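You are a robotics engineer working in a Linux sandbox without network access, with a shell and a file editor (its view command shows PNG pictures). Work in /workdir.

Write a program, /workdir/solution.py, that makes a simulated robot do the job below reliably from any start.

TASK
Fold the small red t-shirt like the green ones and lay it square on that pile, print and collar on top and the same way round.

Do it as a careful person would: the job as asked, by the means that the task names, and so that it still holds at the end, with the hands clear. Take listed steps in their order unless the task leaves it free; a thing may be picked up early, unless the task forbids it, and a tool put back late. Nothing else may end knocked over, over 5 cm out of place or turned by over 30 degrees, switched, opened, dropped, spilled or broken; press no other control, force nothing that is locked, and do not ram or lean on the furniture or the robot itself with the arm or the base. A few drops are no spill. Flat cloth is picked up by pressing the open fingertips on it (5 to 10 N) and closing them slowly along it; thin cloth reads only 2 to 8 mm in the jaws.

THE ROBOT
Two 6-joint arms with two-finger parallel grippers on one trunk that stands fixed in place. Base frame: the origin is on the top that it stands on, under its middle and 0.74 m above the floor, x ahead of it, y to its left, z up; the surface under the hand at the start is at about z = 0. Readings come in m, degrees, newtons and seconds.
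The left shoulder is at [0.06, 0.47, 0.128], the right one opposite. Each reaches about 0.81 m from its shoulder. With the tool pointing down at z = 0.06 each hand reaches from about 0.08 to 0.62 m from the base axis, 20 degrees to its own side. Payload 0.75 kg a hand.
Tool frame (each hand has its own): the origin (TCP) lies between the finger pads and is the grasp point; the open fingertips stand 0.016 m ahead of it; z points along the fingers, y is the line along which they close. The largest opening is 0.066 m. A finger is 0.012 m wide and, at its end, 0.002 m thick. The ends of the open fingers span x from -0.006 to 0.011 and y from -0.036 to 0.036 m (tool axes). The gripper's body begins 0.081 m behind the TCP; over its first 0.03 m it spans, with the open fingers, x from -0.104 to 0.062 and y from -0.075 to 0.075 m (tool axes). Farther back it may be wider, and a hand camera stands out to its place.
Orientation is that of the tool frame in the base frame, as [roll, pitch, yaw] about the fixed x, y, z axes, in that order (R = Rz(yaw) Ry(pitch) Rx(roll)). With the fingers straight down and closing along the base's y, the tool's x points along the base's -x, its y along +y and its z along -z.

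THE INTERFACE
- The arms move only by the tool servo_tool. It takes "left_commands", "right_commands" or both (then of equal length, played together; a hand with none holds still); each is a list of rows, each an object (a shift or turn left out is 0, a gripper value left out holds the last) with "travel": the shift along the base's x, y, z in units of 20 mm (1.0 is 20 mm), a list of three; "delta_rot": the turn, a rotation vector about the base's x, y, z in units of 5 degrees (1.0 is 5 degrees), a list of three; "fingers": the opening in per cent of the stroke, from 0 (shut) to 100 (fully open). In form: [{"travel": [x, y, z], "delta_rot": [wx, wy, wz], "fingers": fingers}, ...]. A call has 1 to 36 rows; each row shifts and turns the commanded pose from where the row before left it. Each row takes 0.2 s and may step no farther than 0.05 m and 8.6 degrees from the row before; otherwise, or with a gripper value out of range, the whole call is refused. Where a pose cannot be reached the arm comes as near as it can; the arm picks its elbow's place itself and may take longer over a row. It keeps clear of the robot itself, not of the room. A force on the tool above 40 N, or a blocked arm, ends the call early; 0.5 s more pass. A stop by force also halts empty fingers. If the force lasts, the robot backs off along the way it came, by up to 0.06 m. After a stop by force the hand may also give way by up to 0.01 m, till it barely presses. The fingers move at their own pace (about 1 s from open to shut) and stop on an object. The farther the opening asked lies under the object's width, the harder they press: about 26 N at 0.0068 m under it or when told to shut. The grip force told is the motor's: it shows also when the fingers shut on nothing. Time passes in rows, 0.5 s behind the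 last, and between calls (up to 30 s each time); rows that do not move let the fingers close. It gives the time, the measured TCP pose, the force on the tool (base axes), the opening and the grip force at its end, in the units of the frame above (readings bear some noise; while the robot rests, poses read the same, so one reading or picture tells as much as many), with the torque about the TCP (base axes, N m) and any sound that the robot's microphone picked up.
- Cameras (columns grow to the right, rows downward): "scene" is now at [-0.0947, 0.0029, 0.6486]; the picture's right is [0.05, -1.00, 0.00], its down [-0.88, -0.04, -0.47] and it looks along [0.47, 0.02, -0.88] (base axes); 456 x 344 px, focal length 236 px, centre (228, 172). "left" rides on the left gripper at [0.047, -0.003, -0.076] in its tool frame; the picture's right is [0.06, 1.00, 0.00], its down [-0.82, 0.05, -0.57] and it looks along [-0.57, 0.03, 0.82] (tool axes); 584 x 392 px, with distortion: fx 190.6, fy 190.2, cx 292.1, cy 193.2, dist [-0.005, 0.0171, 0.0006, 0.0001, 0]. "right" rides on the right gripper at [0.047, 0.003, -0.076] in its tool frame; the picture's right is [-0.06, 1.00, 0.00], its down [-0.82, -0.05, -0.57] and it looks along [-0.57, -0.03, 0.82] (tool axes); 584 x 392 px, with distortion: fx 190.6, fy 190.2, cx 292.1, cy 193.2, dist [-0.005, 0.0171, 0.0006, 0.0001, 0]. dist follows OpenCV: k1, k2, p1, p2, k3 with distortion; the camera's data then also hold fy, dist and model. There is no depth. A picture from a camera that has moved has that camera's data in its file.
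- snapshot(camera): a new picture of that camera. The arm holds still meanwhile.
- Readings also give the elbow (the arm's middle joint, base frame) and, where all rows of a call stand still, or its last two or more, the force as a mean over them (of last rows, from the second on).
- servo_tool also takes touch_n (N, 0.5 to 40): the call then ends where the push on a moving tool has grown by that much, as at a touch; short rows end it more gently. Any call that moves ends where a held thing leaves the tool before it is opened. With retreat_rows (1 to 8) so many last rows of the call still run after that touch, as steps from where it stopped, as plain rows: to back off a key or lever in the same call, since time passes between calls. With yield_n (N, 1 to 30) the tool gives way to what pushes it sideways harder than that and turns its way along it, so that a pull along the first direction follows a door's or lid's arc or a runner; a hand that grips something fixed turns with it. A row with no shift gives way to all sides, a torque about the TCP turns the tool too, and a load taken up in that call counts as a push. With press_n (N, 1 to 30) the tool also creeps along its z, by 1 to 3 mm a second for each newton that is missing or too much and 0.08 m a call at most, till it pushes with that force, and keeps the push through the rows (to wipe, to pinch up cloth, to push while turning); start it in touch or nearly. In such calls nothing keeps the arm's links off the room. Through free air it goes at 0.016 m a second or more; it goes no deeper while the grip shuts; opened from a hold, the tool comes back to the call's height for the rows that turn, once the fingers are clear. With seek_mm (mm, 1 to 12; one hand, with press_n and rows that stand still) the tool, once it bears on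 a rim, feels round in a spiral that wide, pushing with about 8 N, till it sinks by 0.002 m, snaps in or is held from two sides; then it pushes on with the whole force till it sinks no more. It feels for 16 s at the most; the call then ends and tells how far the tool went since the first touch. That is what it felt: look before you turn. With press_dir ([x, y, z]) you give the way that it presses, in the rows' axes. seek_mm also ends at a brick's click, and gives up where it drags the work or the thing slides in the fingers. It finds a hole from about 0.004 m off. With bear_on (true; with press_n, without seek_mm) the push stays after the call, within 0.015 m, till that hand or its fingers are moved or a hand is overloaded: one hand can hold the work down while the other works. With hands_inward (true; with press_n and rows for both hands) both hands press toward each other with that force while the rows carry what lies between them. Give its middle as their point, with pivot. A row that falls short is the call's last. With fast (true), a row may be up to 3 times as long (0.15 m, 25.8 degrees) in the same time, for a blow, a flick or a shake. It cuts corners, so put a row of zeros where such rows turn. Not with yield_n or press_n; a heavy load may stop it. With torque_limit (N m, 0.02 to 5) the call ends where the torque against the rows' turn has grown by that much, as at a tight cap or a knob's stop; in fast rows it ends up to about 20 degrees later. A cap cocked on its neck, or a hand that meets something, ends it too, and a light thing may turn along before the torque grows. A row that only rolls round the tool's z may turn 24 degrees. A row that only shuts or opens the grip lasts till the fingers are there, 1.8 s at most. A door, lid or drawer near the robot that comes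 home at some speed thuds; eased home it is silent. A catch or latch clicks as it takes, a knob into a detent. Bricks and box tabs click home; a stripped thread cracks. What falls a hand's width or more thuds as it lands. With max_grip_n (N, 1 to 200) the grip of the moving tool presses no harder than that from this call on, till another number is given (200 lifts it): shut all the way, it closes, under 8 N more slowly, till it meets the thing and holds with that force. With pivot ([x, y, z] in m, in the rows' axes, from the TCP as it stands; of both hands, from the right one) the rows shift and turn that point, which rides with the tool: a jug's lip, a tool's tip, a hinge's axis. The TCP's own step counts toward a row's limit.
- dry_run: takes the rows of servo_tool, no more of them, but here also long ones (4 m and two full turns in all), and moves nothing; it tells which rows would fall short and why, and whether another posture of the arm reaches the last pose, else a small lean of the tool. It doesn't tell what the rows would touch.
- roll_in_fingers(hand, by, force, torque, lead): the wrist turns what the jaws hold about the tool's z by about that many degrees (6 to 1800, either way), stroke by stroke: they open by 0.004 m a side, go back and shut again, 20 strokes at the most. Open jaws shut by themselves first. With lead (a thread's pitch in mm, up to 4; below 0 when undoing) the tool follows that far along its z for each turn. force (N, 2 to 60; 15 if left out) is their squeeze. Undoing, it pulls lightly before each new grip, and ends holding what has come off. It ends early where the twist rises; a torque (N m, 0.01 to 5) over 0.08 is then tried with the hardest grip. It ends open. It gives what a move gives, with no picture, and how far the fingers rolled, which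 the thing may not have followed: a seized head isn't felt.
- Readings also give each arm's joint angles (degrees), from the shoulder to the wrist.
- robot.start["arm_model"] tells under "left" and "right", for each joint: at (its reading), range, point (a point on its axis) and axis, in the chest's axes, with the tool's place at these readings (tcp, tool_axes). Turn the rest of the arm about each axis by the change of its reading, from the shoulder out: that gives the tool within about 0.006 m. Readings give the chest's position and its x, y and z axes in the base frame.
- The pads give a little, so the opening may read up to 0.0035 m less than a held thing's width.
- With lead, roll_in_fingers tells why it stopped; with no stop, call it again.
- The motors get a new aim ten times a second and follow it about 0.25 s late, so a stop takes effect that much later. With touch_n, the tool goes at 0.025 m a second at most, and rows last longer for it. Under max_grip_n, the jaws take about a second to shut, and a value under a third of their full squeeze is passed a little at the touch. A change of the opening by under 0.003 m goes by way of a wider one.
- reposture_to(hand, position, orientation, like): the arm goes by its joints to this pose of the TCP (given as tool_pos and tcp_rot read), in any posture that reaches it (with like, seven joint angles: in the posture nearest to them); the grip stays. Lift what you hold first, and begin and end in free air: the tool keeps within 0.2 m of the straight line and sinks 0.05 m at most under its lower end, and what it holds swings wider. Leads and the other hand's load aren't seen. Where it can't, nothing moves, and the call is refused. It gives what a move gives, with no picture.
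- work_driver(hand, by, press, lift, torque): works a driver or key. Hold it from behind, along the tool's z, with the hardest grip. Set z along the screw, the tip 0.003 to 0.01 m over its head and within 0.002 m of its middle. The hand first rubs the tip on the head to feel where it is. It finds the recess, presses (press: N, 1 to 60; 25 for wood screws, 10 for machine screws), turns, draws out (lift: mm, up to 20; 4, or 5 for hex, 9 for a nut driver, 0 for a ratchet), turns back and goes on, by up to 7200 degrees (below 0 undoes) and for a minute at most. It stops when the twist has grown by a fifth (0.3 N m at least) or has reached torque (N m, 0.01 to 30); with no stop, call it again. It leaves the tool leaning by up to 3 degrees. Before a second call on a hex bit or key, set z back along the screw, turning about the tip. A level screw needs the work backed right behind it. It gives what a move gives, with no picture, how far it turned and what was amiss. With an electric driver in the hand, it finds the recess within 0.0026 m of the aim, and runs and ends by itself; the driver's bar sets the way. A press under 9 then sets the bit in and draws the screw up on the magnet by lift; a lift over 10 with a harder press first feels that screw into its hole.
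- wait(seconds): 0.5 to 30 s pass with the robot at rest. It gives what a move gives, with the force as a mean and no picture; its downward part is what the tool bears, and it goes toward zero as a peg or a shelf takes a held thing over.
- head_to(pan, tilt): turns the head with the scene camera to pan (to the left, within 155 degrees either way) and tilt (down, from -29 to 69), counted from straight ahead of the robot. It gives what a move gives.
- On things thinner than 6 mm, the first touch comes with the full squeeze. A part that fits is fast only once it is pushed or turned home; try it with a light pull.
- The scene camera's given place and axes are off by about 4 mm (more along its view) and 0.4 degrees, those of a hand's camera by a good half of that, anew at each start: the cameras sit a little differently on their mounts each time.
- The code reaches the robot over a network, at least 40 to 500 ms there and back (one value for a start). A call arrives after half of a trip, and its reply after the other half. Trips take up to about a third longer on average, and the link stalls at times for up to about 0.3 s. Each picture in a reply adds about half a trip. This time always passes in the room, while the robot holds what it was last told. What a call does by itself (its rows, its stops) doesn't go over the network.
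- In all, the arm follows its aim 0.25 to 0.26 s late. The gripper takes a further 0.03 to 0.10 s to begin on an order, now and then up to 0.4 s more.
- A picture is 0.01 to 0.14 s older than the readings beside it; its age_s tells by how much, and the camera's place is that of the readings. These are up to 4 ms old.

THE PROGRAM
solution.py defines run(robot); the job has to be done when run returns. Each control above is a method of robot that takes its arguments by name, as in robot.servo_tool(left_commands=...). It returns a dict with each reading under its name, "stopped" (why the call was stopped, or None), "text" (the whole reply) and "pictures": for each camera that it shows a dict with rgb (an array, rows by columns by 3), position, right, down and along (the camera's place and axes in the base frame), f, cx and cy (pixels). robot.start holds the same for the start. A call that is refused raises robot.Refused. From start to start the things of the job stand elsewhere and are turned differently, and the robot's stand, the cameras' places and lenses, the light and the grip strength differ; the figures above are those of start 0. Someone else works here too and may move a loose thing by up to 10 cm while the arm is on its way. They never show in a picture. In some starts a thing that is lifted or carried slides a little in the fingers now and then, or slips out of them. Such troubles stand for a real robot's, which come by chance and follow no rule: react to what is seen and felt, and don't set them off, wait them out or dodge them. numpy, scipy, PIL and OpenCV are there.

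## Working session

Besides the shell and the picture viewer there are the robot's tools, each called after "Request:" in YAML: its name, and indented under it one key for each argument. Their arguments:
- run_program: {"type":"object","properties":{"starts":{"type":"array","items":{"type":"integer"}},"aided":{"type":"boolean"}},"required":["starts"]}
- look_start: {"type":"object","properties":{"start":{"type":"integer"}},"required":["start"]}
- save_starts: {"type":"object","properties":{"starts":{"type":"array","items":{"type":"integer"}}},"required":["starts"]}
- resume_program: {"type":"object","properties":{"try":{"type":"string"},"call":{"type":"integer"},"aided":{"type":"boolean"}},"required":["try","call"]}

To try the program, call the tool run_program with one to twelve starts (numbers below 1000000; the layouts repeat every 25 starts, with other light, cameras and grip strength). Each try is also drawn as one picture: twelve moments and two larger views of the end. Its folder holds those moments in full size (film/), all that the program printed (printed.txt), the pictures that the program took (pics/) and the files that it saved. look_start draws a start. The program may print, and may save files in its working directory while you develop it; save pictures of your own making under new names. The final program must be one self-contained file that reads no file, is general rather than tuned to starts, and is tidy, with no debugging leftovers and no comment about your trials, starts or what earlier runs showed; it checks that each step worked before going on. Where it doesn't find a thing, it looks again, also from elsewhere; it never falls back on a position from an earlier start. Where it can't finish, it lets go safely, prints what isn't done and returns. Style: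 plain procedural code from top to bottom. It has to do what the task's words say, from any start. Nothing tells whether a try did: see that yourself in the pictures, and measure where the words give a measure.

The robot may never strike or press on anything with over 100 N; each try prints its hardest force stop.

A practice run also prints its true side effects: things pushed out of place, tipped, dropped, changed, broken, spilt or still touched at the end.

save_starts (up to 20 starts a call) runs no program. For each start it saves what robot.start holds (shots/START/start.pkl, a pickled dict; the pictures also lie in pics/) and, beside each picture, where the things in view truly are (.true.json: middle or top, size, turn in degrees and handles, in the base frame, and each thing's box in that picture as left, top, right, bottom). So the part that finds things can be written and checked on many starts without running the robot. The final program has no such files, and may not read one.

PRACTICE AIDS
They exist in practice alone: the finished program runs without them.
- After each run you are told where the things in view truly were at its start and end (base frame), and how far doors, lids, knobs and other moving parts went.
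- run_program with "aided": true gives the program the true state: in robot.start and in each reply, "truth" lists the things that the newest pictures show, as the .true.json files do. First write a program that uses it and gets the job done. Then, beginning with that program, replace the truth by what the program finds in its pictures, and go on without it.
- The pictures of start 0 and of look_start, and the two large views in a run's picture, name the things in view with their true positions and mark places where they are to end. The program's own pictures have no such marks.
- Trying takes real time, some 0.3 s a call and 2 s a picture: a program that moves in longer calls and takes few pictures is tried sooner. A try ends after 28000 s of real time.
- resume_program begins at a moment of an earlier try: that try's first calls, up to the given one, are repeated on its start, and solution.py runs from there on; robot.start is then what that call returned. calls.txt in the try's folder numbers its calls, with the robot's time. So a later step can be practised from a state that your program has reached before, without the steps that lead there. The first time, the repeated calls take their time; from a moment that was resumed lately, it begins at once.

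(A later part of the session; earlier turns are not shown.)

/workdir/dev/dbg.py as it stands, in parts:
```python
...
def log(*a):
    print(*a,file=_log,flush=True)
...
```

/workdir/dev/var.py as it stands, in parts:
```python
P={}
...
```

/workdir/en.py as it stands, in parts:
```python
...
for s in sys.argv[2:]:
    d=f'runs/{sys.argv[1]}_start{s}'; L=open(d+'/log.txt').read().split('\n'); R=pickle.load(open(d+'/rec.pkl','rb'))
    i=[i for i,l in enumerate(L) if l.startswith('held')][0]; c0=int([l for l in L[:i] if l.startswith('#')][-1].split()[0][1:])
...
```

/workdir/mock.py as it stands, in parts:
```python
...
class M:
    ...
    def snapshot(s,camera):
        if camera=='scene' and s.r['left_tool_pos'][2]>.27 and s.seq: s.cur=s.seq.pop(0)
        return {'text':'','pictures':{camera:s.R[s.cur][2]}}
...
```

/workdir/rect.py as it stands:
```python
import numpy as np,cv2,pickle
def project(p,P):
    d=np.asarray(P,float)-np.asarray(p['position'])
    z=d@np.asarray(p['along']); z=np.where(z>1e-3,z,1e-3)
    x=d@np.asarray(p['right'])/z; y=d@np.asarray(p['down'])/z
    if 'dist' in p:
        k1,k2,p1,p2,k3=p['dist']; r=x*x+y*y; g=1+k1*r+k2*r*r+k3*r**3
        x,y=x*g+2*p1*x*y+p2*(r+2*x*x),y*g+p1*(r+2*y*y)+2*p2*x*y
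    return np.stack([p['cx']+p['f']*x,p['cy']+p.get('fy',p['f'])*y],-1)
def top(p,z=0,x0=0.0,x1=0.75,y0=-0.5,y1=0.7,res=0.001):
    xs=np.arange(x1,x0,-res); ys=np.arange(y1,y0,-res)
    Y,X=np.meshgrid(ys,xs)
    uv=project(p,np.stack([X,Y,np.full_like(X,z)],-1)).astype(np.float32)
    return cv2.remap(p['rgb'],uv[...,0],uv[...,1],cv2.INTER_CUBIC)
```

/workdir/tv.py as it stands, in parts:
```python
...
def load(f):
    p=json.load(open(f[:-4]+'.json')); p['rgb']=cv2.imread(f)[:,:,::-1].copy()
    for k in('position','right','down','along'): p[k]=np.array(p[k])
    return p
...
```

View /workdir/pics/m.png

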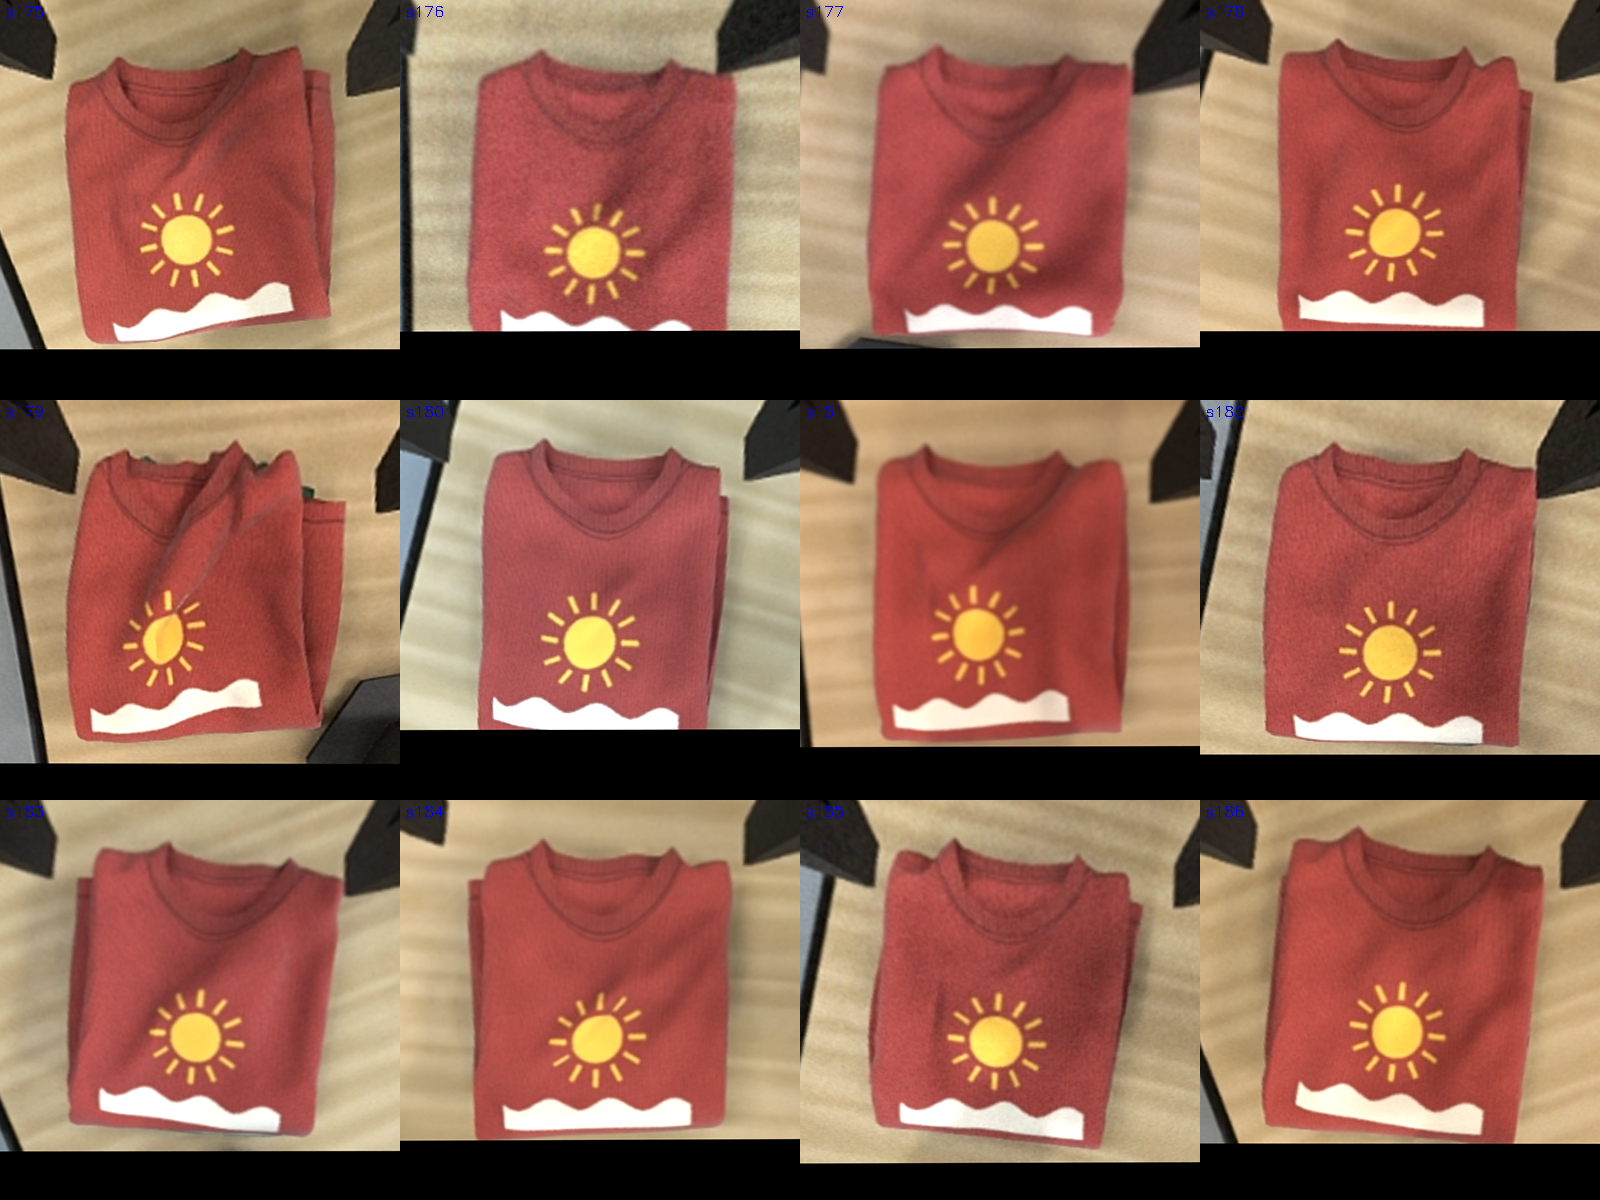

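```bash
cd /workdir; cat iv.py; for s in 175 176 177 178 179 180 181 182 183 184 185 186; do echo == $s; grep -E "^(gap|off|corner_error|PACK|PILE|END|tow)" runs/025_start$s/log.txt | tail -n +3 | cut -c1-120; done
```

```text
# iv.py cols RUN [starts]: last left-hand picture (inspection), rectified from above
import sys,glob,pickle,cv2,numpy as np
n=int(sys.argv[1]); ims=[]; W=1600//n; S=0.30
for run in sys.argv[2].split(','):
 for d in sorted(glob.glob(f'runs/{run}_start*'),key=lambda s:int(s.split('start')[-1])):
    s=d.split('start')[-1]
    if len(sys.argv)>3 and s not in sys.argv[3:]: continue
    R=pickle.load(open(d+'/rec.pkl','rb')); p=[r for r in R if r[1]=='left'][-1][2]
    K=np.array([[p['f'],0,p['cx']],[0,p['fy'],p['cy']],[0,0,1]]); M=np.array([p['right'],p['down'],p['along']]); o=np.array(p['position'])
    f=p['rgb'].astype(float); m=np.argwhere((f[...,0]-2*f[...,1]+np.minimum(f[...,1],f[...,2]))/(f[...,0]+15)>0.3)[:,::-1]
    ray=np.c_[(m-K[:2,2])/p['f'],np.ones(len(m))]@M; q=o+ray*(0.06-o[2])/ray[:,2:]; c=np.percentile(q,[1,99],axis=0).mean(0)
    gc=np.array([*M[0][:2],0]); gc/=np.linalg.norm(gc); gc*=np.sign(gc[1]); ga=np.cross(gc,[0,0,1])
    t=np.linspace(S/2,-S/2,W); P=(c+t[:,None,None]*ga+t[None,:,None]*gc-o)@M.T
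    uv=(P[...,:2]/P[...,2:]*p['f']+K[:2,2]).astype(np.float32); i=cv2.remap(p['rgb'],uv,None,cv2.INTER_CUBIC)[:,:,::-1]
    i=np.clip(i*(190/np.percentile(i[...,2],75)),0,255).astype(np.uint8); cv2.putText(i,'s'+s,(5,16),0,0.5,(255,0,0),1); ims.append(i)
while len(ims)%n: ims.append(ims[0]*0)
cv2.imwrite('/workdir/pics/m.png',np.vstack([np.hstack(ims[i:i+n]) for i in range(0,len(ims),n)]))
== 175
PILE [0.412 0.432] ang -18.6 {'length': 0.211, 'width': 0.179}
PACK [0.584 0.132] ang -18.4 {'length': 0.214, 'width': 0.197, 'base': 0.0}
PILE [0.412 0.432] ang -18.3 {'length': 0.211, 'width': 0.179}
corner_error [2.7 2.2 0. ]
gap 0.034 -0.013 10.0
gap 0.012 -0.016 4.5
END [0.398 0.424] ang -23.9 {'length': 0.211, 'width': 0.21, 'base': 0.042}
off [0.013 0.009 0.097] 0.02
END [0.405 0.423] ang -23.7 {'length': 0.217, 'width': 0.211, 'base': 0.042}
off [0.007 0.009 0.094] 0.018
END [0.408 0.423] ang -24.0 {'length': 0.225, 'width': 0.213, 'base': 0.042}
off [0.004 0.009 0.098] 0.018
== 176
PILE [0.32  0.429] ang -9.9 {'length': 0.213, 'width': 0.178}
PACK [0.539 0.169] ang -11.1 {'length': 0.214, 'width': 0.192, 'base': 0.0}
PILE [0.32  0.429] ang -9.9 {'length': 0.214, 'width': 0.178}
corner_error [18.9  0.5  0. ]
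gap 0.024 0.009 -3.2
gap 0.008 0.006 -6.5
END [0.324 0.434] ang -6.5 {'length': 0.215, 'width': 0.196, 'base': 0.042}
off [-0.004 -0.005 -0.06 ] 0.011
== 177
PILE [0.291 0.413] ang 2.3 {'length': 0.209, 'width': 0.175}
PACK [0.557 0.193] ang -0.3 {'length': 0.216, 'width': 0.19, 'base': 0.0}
PILE [0.291 0.413] ang 2.3 {'length': 0.209, 'width': 0.175}
corner_error [-5.4  6.1  0. ]
gap 0.03 0.006 0.5
gap 0.009 0.003 -2.4
END [0.294 0.415] ang 3.7 {'length': 0.212, 'width': 0.194, 'base': 0.042}
off [-0.002 -0.002 -0.026] 0.005
== 178
PILE [0.287 0.61 ] ang 12.2 {'length': 0.21, 'width': 0.178}
PACK [0.594 0.436] ang 12.5 {'length': 0.219, 'width': 0.187, 'base': 0.0}
PILE [0.287 0.61 ] ang 12.3 {'length': 0.21, 'width': 0.177}
corner_error [14.9 12.3  0. ]
gap 0.03 -0.004 -2.2
gap 0.012 -0.0 -1.9
END [0.288 0.611] ang 12.5 {'length': 0.213, 'width': 0.198, 'base': 0.042}
off [-0.001 -0.002 -0.004] 0.002
== 179
PILE [0.257 0.64 ] ang -12.6 {'length': 0.211, 'width': 0.179}
PACK [0.457 0.36 ] ang -9.6 {'length': 0.22, 'width': 0.2, 'base': 0.0}
PILE [0.257 0.64 ] ang -12.7 {'length': 0.211, 'width': 0.179}
corner_error [2.1 2.1 0. ]
gap 0.047 -0.013 7.6
gap 0.019 -0.012 0.6
END [0.25  0.632] ang -16.0 {'length': 0.228, 'width': 0.217, 'base': 0.042}
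off [0.008 0.008 0.058] 0.014
END [0.252 0.633] ang -16.5 {'length': 0.232, 'width': 0.216, 'base': 0.042}
off [0.006 0.007 0.065] 0.013
END [0.252 0.633] ang -16.5 {'length': 0.235, 'width': 0.217, 'base': 0.042}
off [0.005 0.007 0.066] 0.013
== 180
PILE [0.301 0.545] ang 10.4 {'length': 0.215, 'width': 0.178}
PACK [0.595 0.366] ang 10.5 {'length': 0.218, 'width': 0.183, 'base': 0.0}
PILE [0.301 0.545] ang 10.4 {'length': 0.215, 'width': 0.178}
corner_error [16.9  9.   0. ]
gap 0.025 -0.001 0.4
gap 0.011 -0.001 -2.1
END [0.304 0.547] ang 12.3 {'length': 0.221, 'width': 0.194, 'base': 0.042}
off [-0.003 -0.001 -0.034] 0.006
== 181
PILE [0.312 0.427] ang -5.1 {'length': 0.207, 'width': 0.175}
PACK [0.549 0.174] ang -7.4 {'length': 0.208, 'width': 0.191, 'base': 0.0}
PILE [0.312 0.427] ang -5.1 {'length': 0.207, 'width': 0.175}
corner_error [0.8 4.9 0. ]
gap 0.036 -0.012 7.4
gap 0.015 -0.014 3.7
END [0.302 0.417] ang -9.5 {'length': 0.211, 'width': 0.196, 'base': 0.042}
off [0.01  0.01  0.078] 0.017
END [0.307 0.42 ] ang -9.0 {'length': 0.211, 'width': 0.199, 'base': 0.042}
off [0.005 0.007 0.069] 0.013
END [0.309 0.421] ang -8.7 {'length': 0.213, 'width': 0.2, 'base': 0.042}
off [0.003 0.006 0.064] 0.012
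== 182
PILE [0.289 0.639] ang 1.9 {'length': 0.215, 'width': 0.18}
PACK [0.557 0.426] ang 4.1 {'length': 0.216, 'width': 0.195, 'base': 0.0}
PILE [0.288 0.639] ang 1.8 {'length': 0.215, 'width': 0.18}
corner_error [8.7 5.4 0. ]
gap 0.03 0.005 0.1
gap 0.011 0.005 -4.2
END [0.291 0.642] ang 6.9 {'length': 0.215, 'width': 0.209, 'base': 0.042}
off [-0.003 -0.003 -0.088] 0.01
== 183
PILE [0.307 0.407] ang -31.2 {'length': 0.216, 'width': 0.18}
PACK [0.418 0.088] ang -28.2 {'length': 0.217, 'width': 0.196, 'base': 0.0}
PILE [0.308 0.407] ang -31.3 {'length': 0.215, 'width': 0.18}
corner_error [11.7  8.8  0. ]
gap 0.038 0.0 -0.9
gap 0.016 0.003 -2.2
END [0.312 0.408] ang -29.5 {'length': 0.216, 'width': 0.195, 'base': 0.042}
off [-0.004 -0.001 -0.031] 0.006
== 184
PILE [0.313 0.321] ang -1.9 {'length': 0.213, 'width': 0.179}
PACK [0.562 0.085] ang 1.0 {'length': 0.213, 'width': 0.2, 'base': 0.0}
PILE [0.312 0.321] ang -1.8 {'length': 0.212, 'width': 0.179}
corner_error [18.1 -7.3  0. ]
gap 0.028 0.003 -1.8
gap 0.012 0.004 -1.8
END [0.314 0.323] ang -0.1 {'length': 0.214, 'width': 0.192, 'base': 0.042}
off [-0.002 -0.002 -0.03 ] 0.004
== 185
PILE [0.364 0.445] ang 7.2 {'length': 0.209, 'width': 0.175}
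PACK [0.585 0.182] ang -5.5 {'length': 0.219, 'width': 0.186, 'base': 0.0}
PILE [0.364 0.445] ang 6.8 {'length': 0.209, 'width': 0.174}
corner_error [5.7 0.7 0. ]
gap 0.033 -0.025 10.2
gap 0.015 -0.026 8.2
END [0.353 0.423] ang -0.3 {'length': 0.216, 'width': 0.192, 'base': 0.042}
off [0.011 0.022 0.124] 0.031
END [0.364 0.437] ang 4.8 {'length': 0.217, 'width': 0.196, 'base': 0.042}
off [-0.     0.008  0.036] 0.011
== 186
PILE [0.381 0.421] ang -30.0 {'length': 0.21, 'width': 0.179}
PACK [0.496 0.086] ang -20.3 {'length': 0.219, 'width': 0.195, 'base': 0.0}
PILE [0.381 0.421] ang -30.2 {'length': 0.21, 'width': 0.179}
PACK [0.493 0.093] ang -28.7 {'length': 0.221, 'width': 0.195, 'base': 0.0}
PILE [0.381 0.421] ang -30.0 {'length': 0.209, 'width': 0.179}
corner_error [7.3 3.1 0. ]
gap 0.035 -0.002 -0.5
gap 0.015 0.003 -2.7
END [0.387 0.425] ang -29.7 {'length': 0.221, 'width': 0.203, 'base': 0.042}
off [-0.007 -0.004 -0.006] 0.008
```

```bash
cd /workdir; cat > iv2.py <<'E'
# iv2.py cols RUN starts: every inspection picture, rectified from above
import sys,glob,pickle,cv2,numpy as np
n=int(sys.argv[1]); ims=[]; W=1500//n; S=0.30
for s in sys.argv[3:]:
  d=f'runs/{sys.argv[2]}_start{s}'
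  R=pickle.load(open(d+'/rec.pkl','rb'))
  L=[r for r in R if r[1]=='left' and r[3]['left_tool_pos'][2]>0.25]
  for r in L:
    p=r[2]
    K=np.array([[p['f'],0,p['cx']],[0,p['fy'],p['cy']],[0,0,1]]); M=np.array([p['right'],p['down'],p['along']]); o=np.array(p['position'])
    f=p['rgb'].astype(float); m=np.argwhere((f[...,0]-2*f[...,1]+np.minimum(f[...,1],f[...,2]))/(f[...,0]+15)>0.3)[:,::-1]
    ray=np.c_[(m-K[:2,2])/p['f'],np.ones(len(m))]@M; q=o+ray*(0.06-o[2])/ray[:,2:]; c=np.percentile(q,[1,99],axis=0).mean(0)
    gc=np.array([*M[0][:2],0]); gc/=np.linalg.norm(gc); gc*=np.sign(gc[1]); ga=np.cross(gc,[0,0,1])
    t=np.linspace(S/2,-S/2,W); P=(c+t[:,None,None]*ga+t[None,:,None]*gc-o)@M.T
    uv=(P[...,:2]/P[...,2:]*p['f']+K[:2,2]).astype(np.float32); i=cv2.remap(p['rgb'],uv,None,cv2.INTER_CUBIC)[:,:,::-1]
    i=np.clip(i*(190/np.percentile(i[...,2],75)),0,255).astype(np.uint8); cv2.putText(i,'s%s #%d'%(s,r[0]),(5,16),0,0.5,(255,0,0),1); ims.append(i)
  while len(ims)%n: ims.append(ims[0]*0)
cv2.imwrite('/workdir/pics/m.png',np.vstack([np.hstack(ims[i:i+n]) for i in range(0,len(ims),n)]))
E
sed -i 's/W=1500\/\/n/W=380/' iv2.py; python3 iv2.py 3 025 175 179 181 185
```

```text
(no output)
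```

View /workdir/pics/m.png

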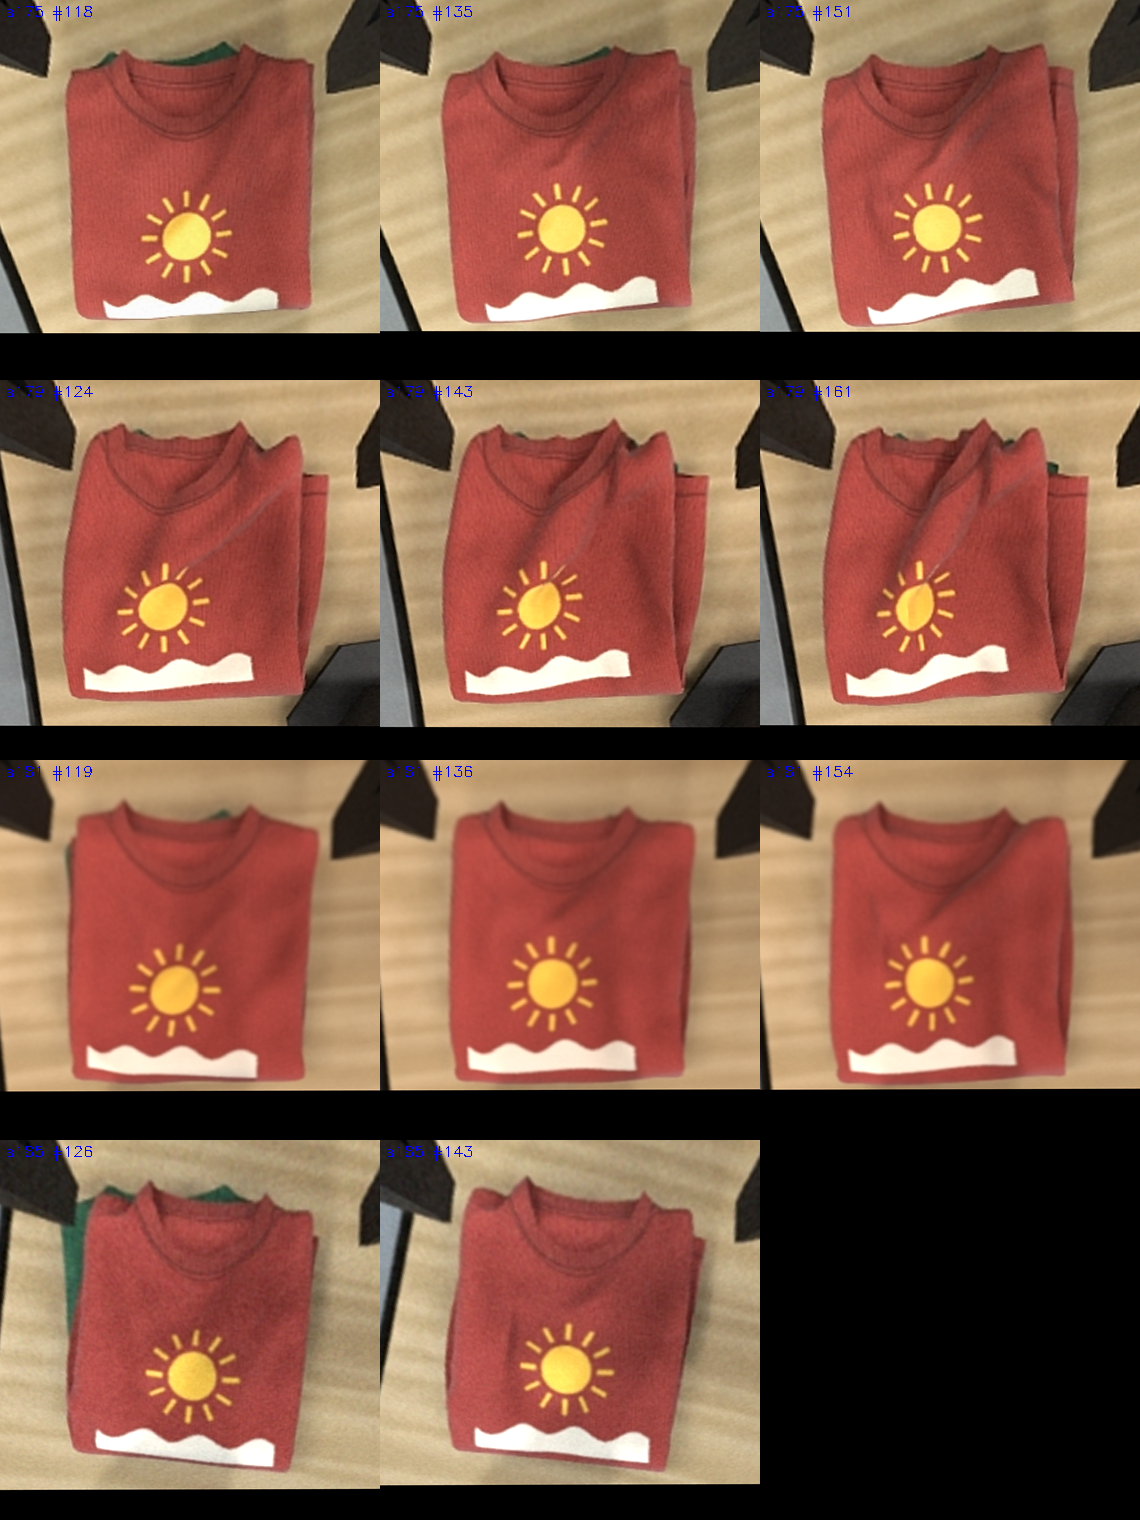

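```bash
cd /workdir; cat ev.py; cat rv.py; grep -nE "STRIP|PINCH|track|radius|snapshot|hand_error|PACK" runs/025_start179/log.txt | sed -n '30,70p' | cut -c1-150
```

```text
# ev.py RUN [all]: true shape of the pack (mm) through a run
import sys,glob,pickle,numpy as np
def shape(T,g=None):
    r=[t for t in T if 'red' in t['name']]
    if not r or r[0]['lies_open']>0.4: return None
    r=r[0]; C=np.array(r['corners'])[:,:2]; n=np.array(r['neck'][:2]); m=C.mean(0)
    a=(n-m)/np.linalg.norm(n-m); c=np.array([-a[1],a[0]])
    Q=[C[np.argmax((C-m)@(u*a+v*c))] for u,v in((-1,1),(-1,-1),(1,-1),(1,1))]  # NL NR FR FL
    a=Q[2]+Q[3]-Q[0]-Q[1]; L=np.linalg.norm(a)/2; a/=2*L; c=np.array([-a[1],a[0]])
    H=np.array(r['own_corners'])[:2,:2]; near=(Q[0]+Q[1])/2
    s='ang %5.1f L %3.0f W %3.0f/%3.0f skew %3.0f neck %3.0f,%3.0f hem %3.0f,%3.0f top %2.0f z %2.0f'%(np.degrees(np.arctan2(a[1],a[0])),*(1e3*np.array([L,(Q[0]-Q[1])@c,(Q[3]-Q[2])@c,(Q[0]-Q[1])@a,(n-near)@a,(n-m)@c,(H.mean(0)-near)@a,(H.mean(0)-n)@c,r['top_z'],r['centre'][2]])))
    if g and r['centre'][2]>0.04:
        y=np.radians(g['yaw']+90); ga=np.array([np.cos(y),np.sin(y)]); gc=np.array([-ga[1],ga[0]]); o=np.array(g['centre'][:2])
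        s+=' | dang %4.1f near %3.0f %3.0f left %3.0f %3.0f right %3.0f %3.0f neck %3.0f,%3.0f'%(np.degrees(np.arctan2(a@gc,a@ga)),*(1e3*np.array([(Q[0]-o)@ga+.1145,(Q[1]-o)@ga+.1145,(Q[0]-o)@gc-.0945,(Q[3]-o)@gc-.0945,(Q[1]-o)@gc+.0945,(Q[2]-o)@gc+.0945,(n-o)@ga-.1145,(n-o)@gc])))
    return s
if __name__=='__main__':
  for d in sorted(glob.glob(f'runs/{sys.argv[1]}_start*'),key=lambda s:int(s.split('start')[-1])):
    R=pickle.load(open(d+'/rec.pkl','rb')); g=g0=None; out=[]
    for r in R:
        if r[1]!='scene' or not r[4]: continue
        G=[t for t in r[4] if 'green' in t['name'] and t['centre'][2]>0.025]
        if G: g=G[0]; g0=g0 or g
        s=shape(r[4],g)
        if s and r[3]['left_tool_pos'][2]>0.27 and not (out and out[-1][1][:50]==s[:50]): out.append((r[0],s))
    for n,s in (out if len(sys.argv)>2 else out[:1]+out[1:][-1:]): print('s%-2s #%-3d'%(d.split('start')[-1],n),s)
    if g and np.abs(np.subtract(g['centre'],g0['centre'])).max()>0.002: print('   GREEN MOVED',np.subtract(g['centre'],g0['centre']).round(3),g['yaw']-g0['yaw'])
# rv.py cols run start:call,call ... [box=x0,x1,y0,y1,z]; 'p' = parked scene pictures, 'h' = hand pictures
import sys,pickle,cv2,numpy as np
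from rect import *
n=int(sys.argv[1]); run=sys.argv[2]; box=[0.05,0.68,-0.32,0.38,0.004]; ims=[]; W=1600//n; crop=None
for a in sys.argv[3:]:
    if a.startswith('box='): box=[float(x) for x in a[4:].split(',')]; continue
    if a.startswith('crop='): crop=[int(x) for x in a[5:].split(',')]; continue
    if a.startswith('run='): run=a[4:]; continue
    s,cs=a.split(':'); R=pickle.load(open(f'runs/{run}_start{s}/rec.pkl','rb'))
    sel=[]
    for c in cs.split(','):
        if c[0]=='p': 
            q=[r for r in R if r[1]=='scene' and r[3]['left_tool_pos'][2]>0.27 and r[3]['right_tool_pos'][2]>0.27]
            sel+=q if c=='p' else [q[int(c[1:])]] if -len(q)<=int(c[1:])<len(q) else [None]
        elif c[0]=='-': sel.append(R[int(c)])
        else: sel+=[r for r in R if r[0]==int(c)]
    for r in sel:
        H=int(W*(box[1]-box[0])/(box[3]-box[2]))
        if r is None: ims.append(np.zeros((H,W,3),np.uint8)); continue
        if r[1]=='scene' and crop: i=r[2]['rgb'][crop[2]:crop[3],crop[0]:crop[1]]
        elif r[1]=='scene': i=top(r[2],box[4],*box[:4],res=(box[3]-box[2])/W)
        else: 
            w=min(292,int(196*W/H)); i=r[2]['rgb'][:,292-w:292+w]
        i=cv2.resize(np.clip(i[:,:,::-1]*1.25,0,255).astype(np.uint8),(W,H),interpolation=cv2.INTER_CUBIC)
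        cv2.putText(i,f's{s} #{r[0]} {r[1]}',(5,16),0,0.5,(0,255,255),1); ims.append(i)
while len(ims)%n: ims.append(ims[0]*0)
cv2.imwrite('/workdir/pics/m.png',np.vstack([np.hstack(ims[i:i+n]) for i in range(0,len(ims),n)]))
84:#54 snapshot t=None real=482 scene
85:track [ 0.002 -0.009  0.   ] [ 0.003 -0.007 -0.021] 231 1.0
87:#55 snapshot t=None real=483 scene
88:STRIP [0.269 0.096] ang 87.4 {'length': 0.442, 'width': 0.189}
90:#57 snapshot t=None real=489 scene
100:#64 snapshot t=None real=581 scene
101:STRIP [0.369 0.006] ang 174.1 {'length': 0.445, 'width': 0.187}
103:#66 snapshot t=None real=587 scene
105:#67 snapshot t=None real=588 left
106:hand_error left [ 6.8 12.   2.8] [ 1.1 -1.7  2.6] 1.0
107:#68 snapshot t=None real=589 right
108:hand_error right [ -0.6 -11.3  -4.6] [-1.3 -0.   0.1] 1.0
118:PINCH [1.9, 3.1] of [39, 40] 0
119:#78 snapshot t=None real=733 scene
120:track [-0.005  0.001  0.   ] [-0.008  0.001  0.024] 125 1.0
121:radius 0.209
122:radius 0.204
124:#80 snapshot t=None real=801 scene
129:#85 snapshot t=None real=838 scene
130:STRIP [ 0.507 -0.005] ang 175.9 {'length': 0.226, 'width': 0.196}
131:#86 snapshot t=None real=839 scene
132:#87 snapshot t=None real=840 scene
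134:#88 snapshot t=None real=841 scene
135:#89 snapshot t=None real=842 scene
136:PACK [ 0.504 -0.005] ang -4.4 {'length': 0.218, 'width': 0.195, 'base': 0.0}
139:#91 snapshot t=None real=849 scene
149:#98 snapshot t=None real=932 scene
151:#99 snapshot t=None real=933 scene
152:#100 snapshot t=None real=934 scene
153:PACK [0.457 0.36 ] ang -9.6 {'length': 0.22, 'width': 0.2, 'base': 0.0}
156:#102 snapshot t=None real=939 scene
158:#103 snapshot t=None real=940 left
167:PINCH [7.1] of [47] 0
168:#111 snapshot t=None real=1125 scene
172:#114 snapshot t=None real=1212 scene
175:#116 snapshot t=None real=1232 scene
182:#122 snapshot t=None real=1280 scene
187:#124 snapshot t=None real=1283 left
192:#129 snapshot t=None real=1291 scene
206:#141 snapshot t=None real=1423 scene
211:#143 snapshot t=None real=1427 left
```

```bash
cd /workdir; cat > fv.py <<'E'
# fv.py RUN starts: picture before the release of the end fold and the one after, with the strip's outline
import sys,pickle,cv2,numpy as np,re
from rect import *
ims=[];W=266;box=[0.36,0.68,-0.16,0.16]
for s in sys.argv[2:]:
    d=f'runs/{sys.argv[1]}_start{s}'; R=pickle.load(open(d+'/rec.pkl','rb')); L=open(d+'/log.txt').read().split('\n')
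    i=max(k for k,l in enumerate(L) if l.startswith('radius'))
    c=[int(l.split()[0][1:]) for l in L[i:] if ' snapshot ' in l][:2]
    for n,z in zip(c,(0.02,0.012)):
        r=[r for r in R if r[0]==n][0]
        im=top(r[2],z,*box,res=0.32/W); im=cv2.resize(np.clip(im[:,:,::-1]*1.3,0,255).astype(np.uint8),(W,W)); cv2.putText(im,f's{s} #{n}',(5,16),0,0.5,(0,255,255),1); ims.append(im)
while len(ims)%6: ims.append(ims[0]*0)
cv2.imwrite('/workdir/pics/m.png',np.vstack([np.hstack(ims[i:i+6]) for i in range(0,len(ims),6)]))
E
python3 fv.py 025 175 176 177 178 179 180 181 182 183 184 185 186; python3 ev.py 025 all | grep s179
```

```text
s179 #85  ang  -2.4 L 207 W 185/160 skew  -7 neck 215, 10 hem 183,-28 top 40 z 13
s179 #98  ang  -6.4 L 206 W 186/159 skew  -8 neck 216, 10 hem 182,-27 top 36 z 12
s179 #122 ang -14.3 L 194 W 183/190 skew -19 neck 208, 28 hem 183,-37 top 76 z 53 | dang -2.3 near   1  12 left -10 -15 right  -5 -16 neck -14, 12
s179 #141 ang -14.5 L 194 W 182/193 skew -20 neck 207, 30 hem 183,-38 top 79 z 53 | dang -2.5 near   1  13 left  -9 -13 right  -3 -16 neck -13, 15
s179 #159 ang -14.4 L 193 W 180/193 skew -23 neck 207, 29 hem 181,-38 top 81 z 53 | dang -2.4 near   0  15 left  -9 -12 right  -1 -15 neck -13, 15
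```

View /workdir/pics/m.png

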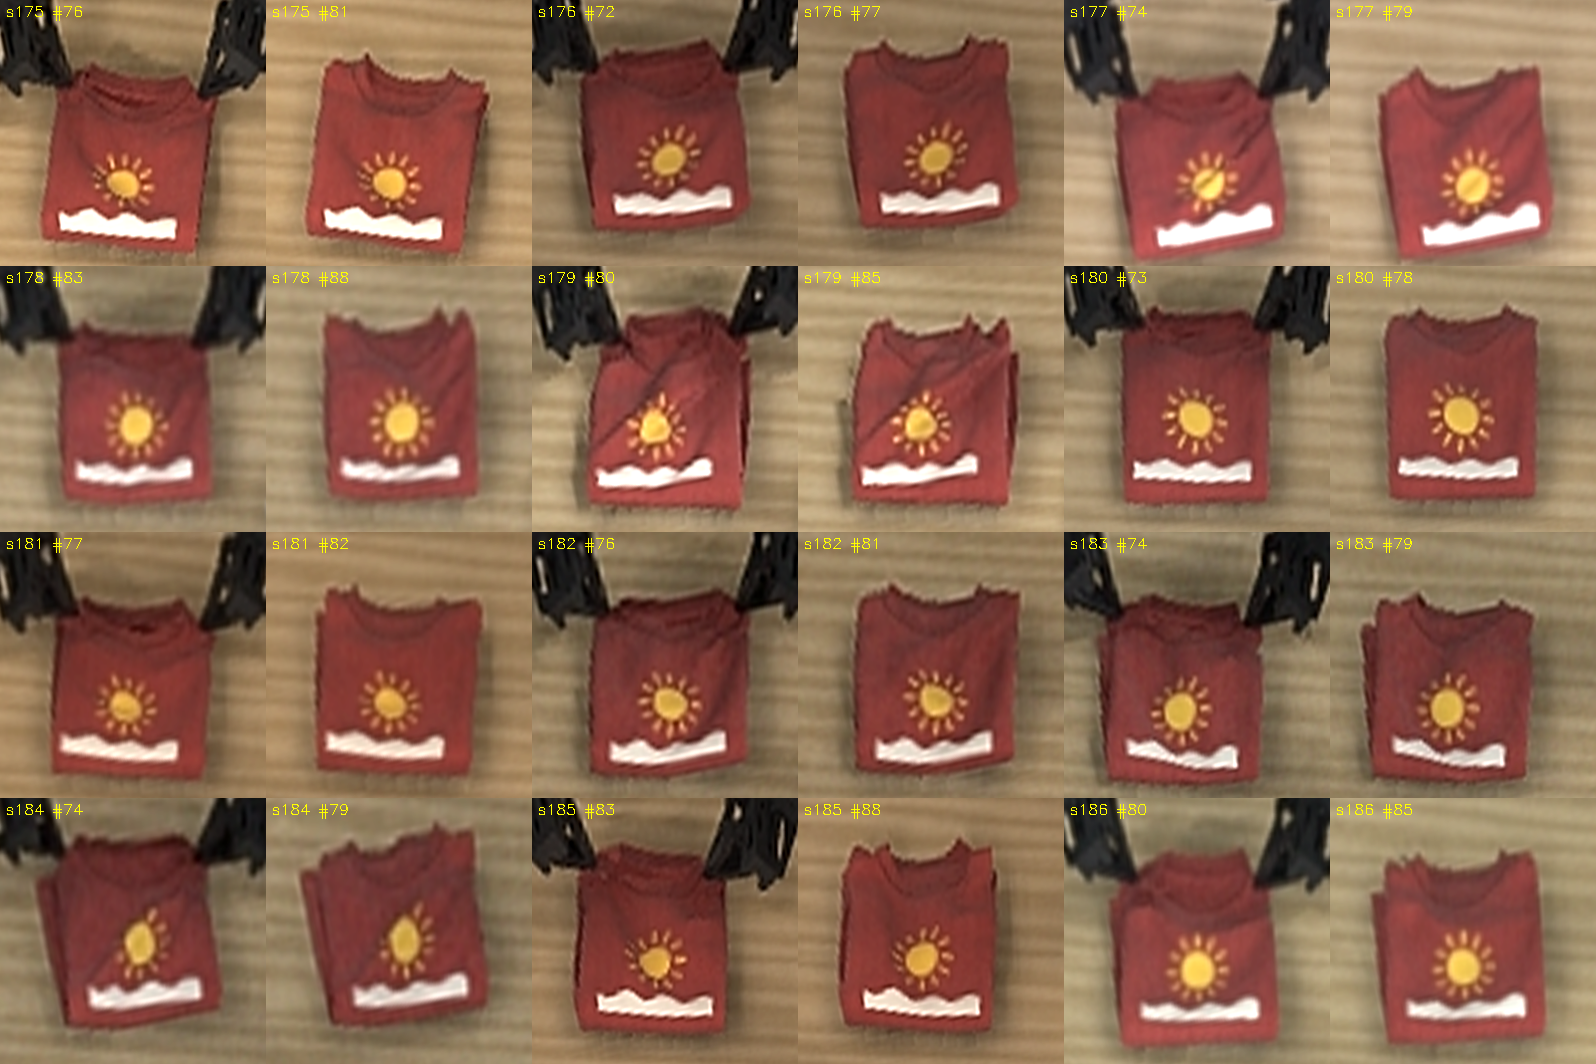

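```bash
cd /workdir; python3 - <<'E'
import re
for s in range(175,187):
    L=open(f'runs/025_start{s}/log.txt').read().split('\n')
    i=max(k for k,l in enumerate(L) if l.startswith('radius'))
    he=[l.split(' ',2)[2] for l in L[:i] if l.startswith('hand_error')][-2:]
    st=[l for l in L[:i] if l.startswith('STRIP')][-1]
    tr=[l for l in L[:i] if l.startswith('track')][-1].split('] [')[1].split(']')[0]
    print(s,st[6:40],'| tr',tr); print('    ',he); print('    ',re.findall(r'tip (\[.*?\]) lag (\[.*?\])',L[i+1]), 'pinch at',re.findall(r'tip (\[.*?\]) lag (\[.*?\])',[l for l in L[:i] if 'servo' in l][-1]))
E
```

```text
175 [0.37  0.002] ang 178.0 {'length': | tr -0.012  0.002  0.007
     ['[-6.2 -2.  -0.6] [ 1.1 -1.7 -1. ] 0.96', '[10.8 -3.9  0.6] [-0.4 -1.3 -0.4] 1.0']
     [('[579  73  18]', '[-5  1 -9]'), ('[565 -87  24]', '[-4  0 -5]')] pinch at [('[182  82   2]', '[ 2 -1  3]'), ('[155 -59   4]', '[0 0 2]')]
176 [0.383 0.004] ang -178.8 {'length' | tr -0.01   0.001 -0.014
     ['[ 9.3 -7.7 -4.6] [-1.4 -3.9 -1.7] 1.0', '[11.3 -2.7 -1.1] [-0.3 -1.2  1.4] 1.0']
     [('[587  87  23]', '[-7  1 -8]'), ('[585 -75  23]', '[-7  3 -9]')] pinch at [('[178  82   6]', '[ 0 -1  4]'), ('[177 -65   7]', '[3 3 4]')]
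177 [ 0.362 -0.005] ang -176.7 {'lengt | tr -0.009 -0.002 -0.009
     ['[-1.2  5.5 -6.2] [ 0.4  0.4 -0.8] 1.0', '[-1.3 -1.4 -2.5] [-0.3 -0.2 -0.4] 1.0']
     [('[572  73  23]', '[-8 -2 -7]'), ('[575 -81  19]', '[-6  1 -9]')] pinch at [('[160  54   5]', '[-3 -1  2]'), ('[173 -85   3]', '[2 2 3]')]
178 [0.379 0.005] ang 178.3 {'length': | tr -0.016 -0.003  0.014
     ['[-1.1  2.4  0.4] [-0.   0.1  1.4] 1.0', '[-0.8  5.7 -3.8] [ 1.2  0.5 -1.8] 1.0']
     [('[576  66  22]', '[-6 -4 -6]'), ('[574 -81  19]', '[-5  3 -9]')] pinch at [('[182  75   3]', '[ 0 -1  3]'), ('[181 -60   3]', '[3 1 4]')]
179 [0.369 0.006] ang 174.1 {'length': | tr -0.008  0.001  0.024
     ['[ 6.8 12.   2.8] [ 1.1 -1.7  2.6] 1.0', '[ -0.6 -11.3  -4.6] [-1.3 -0.   0.1] 1.0']
     [('[588  50  28]', '[-3 -1 -2]'), ('[580 -78  31]', '[-1  2  3]')] pinch at [('[174  83   4]', '[ 0 -2  6]'), ('[176 -31   3]', '[1 4 9]')]
180 [0.384 0.   ] ang -179.9 {'length' | tr -0.013 -0.002  0.019
     ['[ 2.3 -0.7 -0.5] [ 0.1 -0.4 -1. ] 1.0', '[ 5.6 17.5 -1.6] [ 2.9 -1.5  0.5] 1.0']
     [('[588  67  20]', '[-11  -8  -8]'), ('[590 -80  20]', '[-11   9  -8]')] pinch at [('[176  65   3]', '[ 0 -1  2]'), ('[173 -80   3]', '[-1  1  2]')]
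181 [0.369 0.009] ang 177.9 {'length': | tr -0.011  0.001  0.002
     ['[-7.2  5.1 -4.9] [ 1.8 -1.6  1.5] 1.0', '[ 0.6  4.7 -6.8] [0.4 0.  0.7] 1.0']
     [('[584  66  22]', '[-6  0 -5]'), ('[571 -91  22]', '[-2 -2 -6]')] pinch at [('[185  79   2]', '[ 1 -2  5]'), ('[177 -59   3]', '[3 1 4]')]
182 [0.364 0.   ] ang 178.9 {'length': | tr -0.007 -0.001  0.009
     ['[ 1.5 -2.9 -3.5] [-0.7  0.2  0.9] 1.0', '[ 0.1 -0.1  0.5] [-0.2 -0.1  1.1] 1.0']
     [('[581  75  17]', '[-8 -1 -9]'), ('[581 -86  25]', '[-6  4 -4]')] pinch at [('[166  79   2]', '[ 1 -1  3]'), ('[162 -69   4]', '[2 0 1]')]
183 [0.37  0.016] ang -176.8 {'length' | tr -0.012 -0.001 -0.005
     ['[ 4.9 13.  -1. ] [ 1.3 -0.7  2.2] 1.0', '[14.4  7.5  0.2] [ 0.7 -2.  -1. ] 1.0']
     [('[570  86  19]', '[ -8  -2 -10]'), ('[567 -68  20]', '[-7  3 -9]')] pinch at [('[164  66   4]', '[ 4 -1  4]'), ('[164 -75   5]', '[-1  0  2]')]
184 [0.383 0.006] ang -178.1 {'length' | tr -0.009  0.002  0.004
     ['[ 7.3 -2.5 -8.3] [ 0.  -0.2 -2.2] 1.0', '[4.4 0.4 1. ] [ 0.  -3.1 -6.2] 1.0']
     [('[590  87  24]', '[-4 -3 -5]'), ('[586 -73  21]', '[-6 -1 -7]')] pinch at [('[169  73   4]', '[ 1 -1  4]'), ('[188 -71   3]', '[4 1 5]')]
185 [ 0.373 -0.001] ang -175.4 {'lengt | tr -0.01   0.001 -0.004
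     ['[-6.2  2.4 -5.1] [-0.5  0.6  4.4] 1.0', '[ 5.6 -9.9  3.3] [-1.  -0.8 -1.1] 1.0']
     [('[581  77  26]', '[-2 -3  0]'), ('[584 -51  21]', '[-4  2 -8]')] pinch at [('[186  49   1]', '[ 1 -2  7]'), ('[178 -67   3]', '[1 3 7]')]
186 [0.364 0.002] ang -176.6 {'length' | tr -0.012 -0.001 -0.007
     ['[-2.9  6.5 -6. ] [ 0.8 -0.7  3.6] 1.0', '[ 0.3  0.4 -3.2] [ 0.3 -0.4 -1.8] 1.0']
     [('[571  72  28]', '[-2 -4  1]'), ('[573 -73  23]', '[-4  2 -5]')] pinch at [('[171  54   2]', '[ 1 -4  9]'), ('[177 -79   3]', '[1 3 7]')]
```

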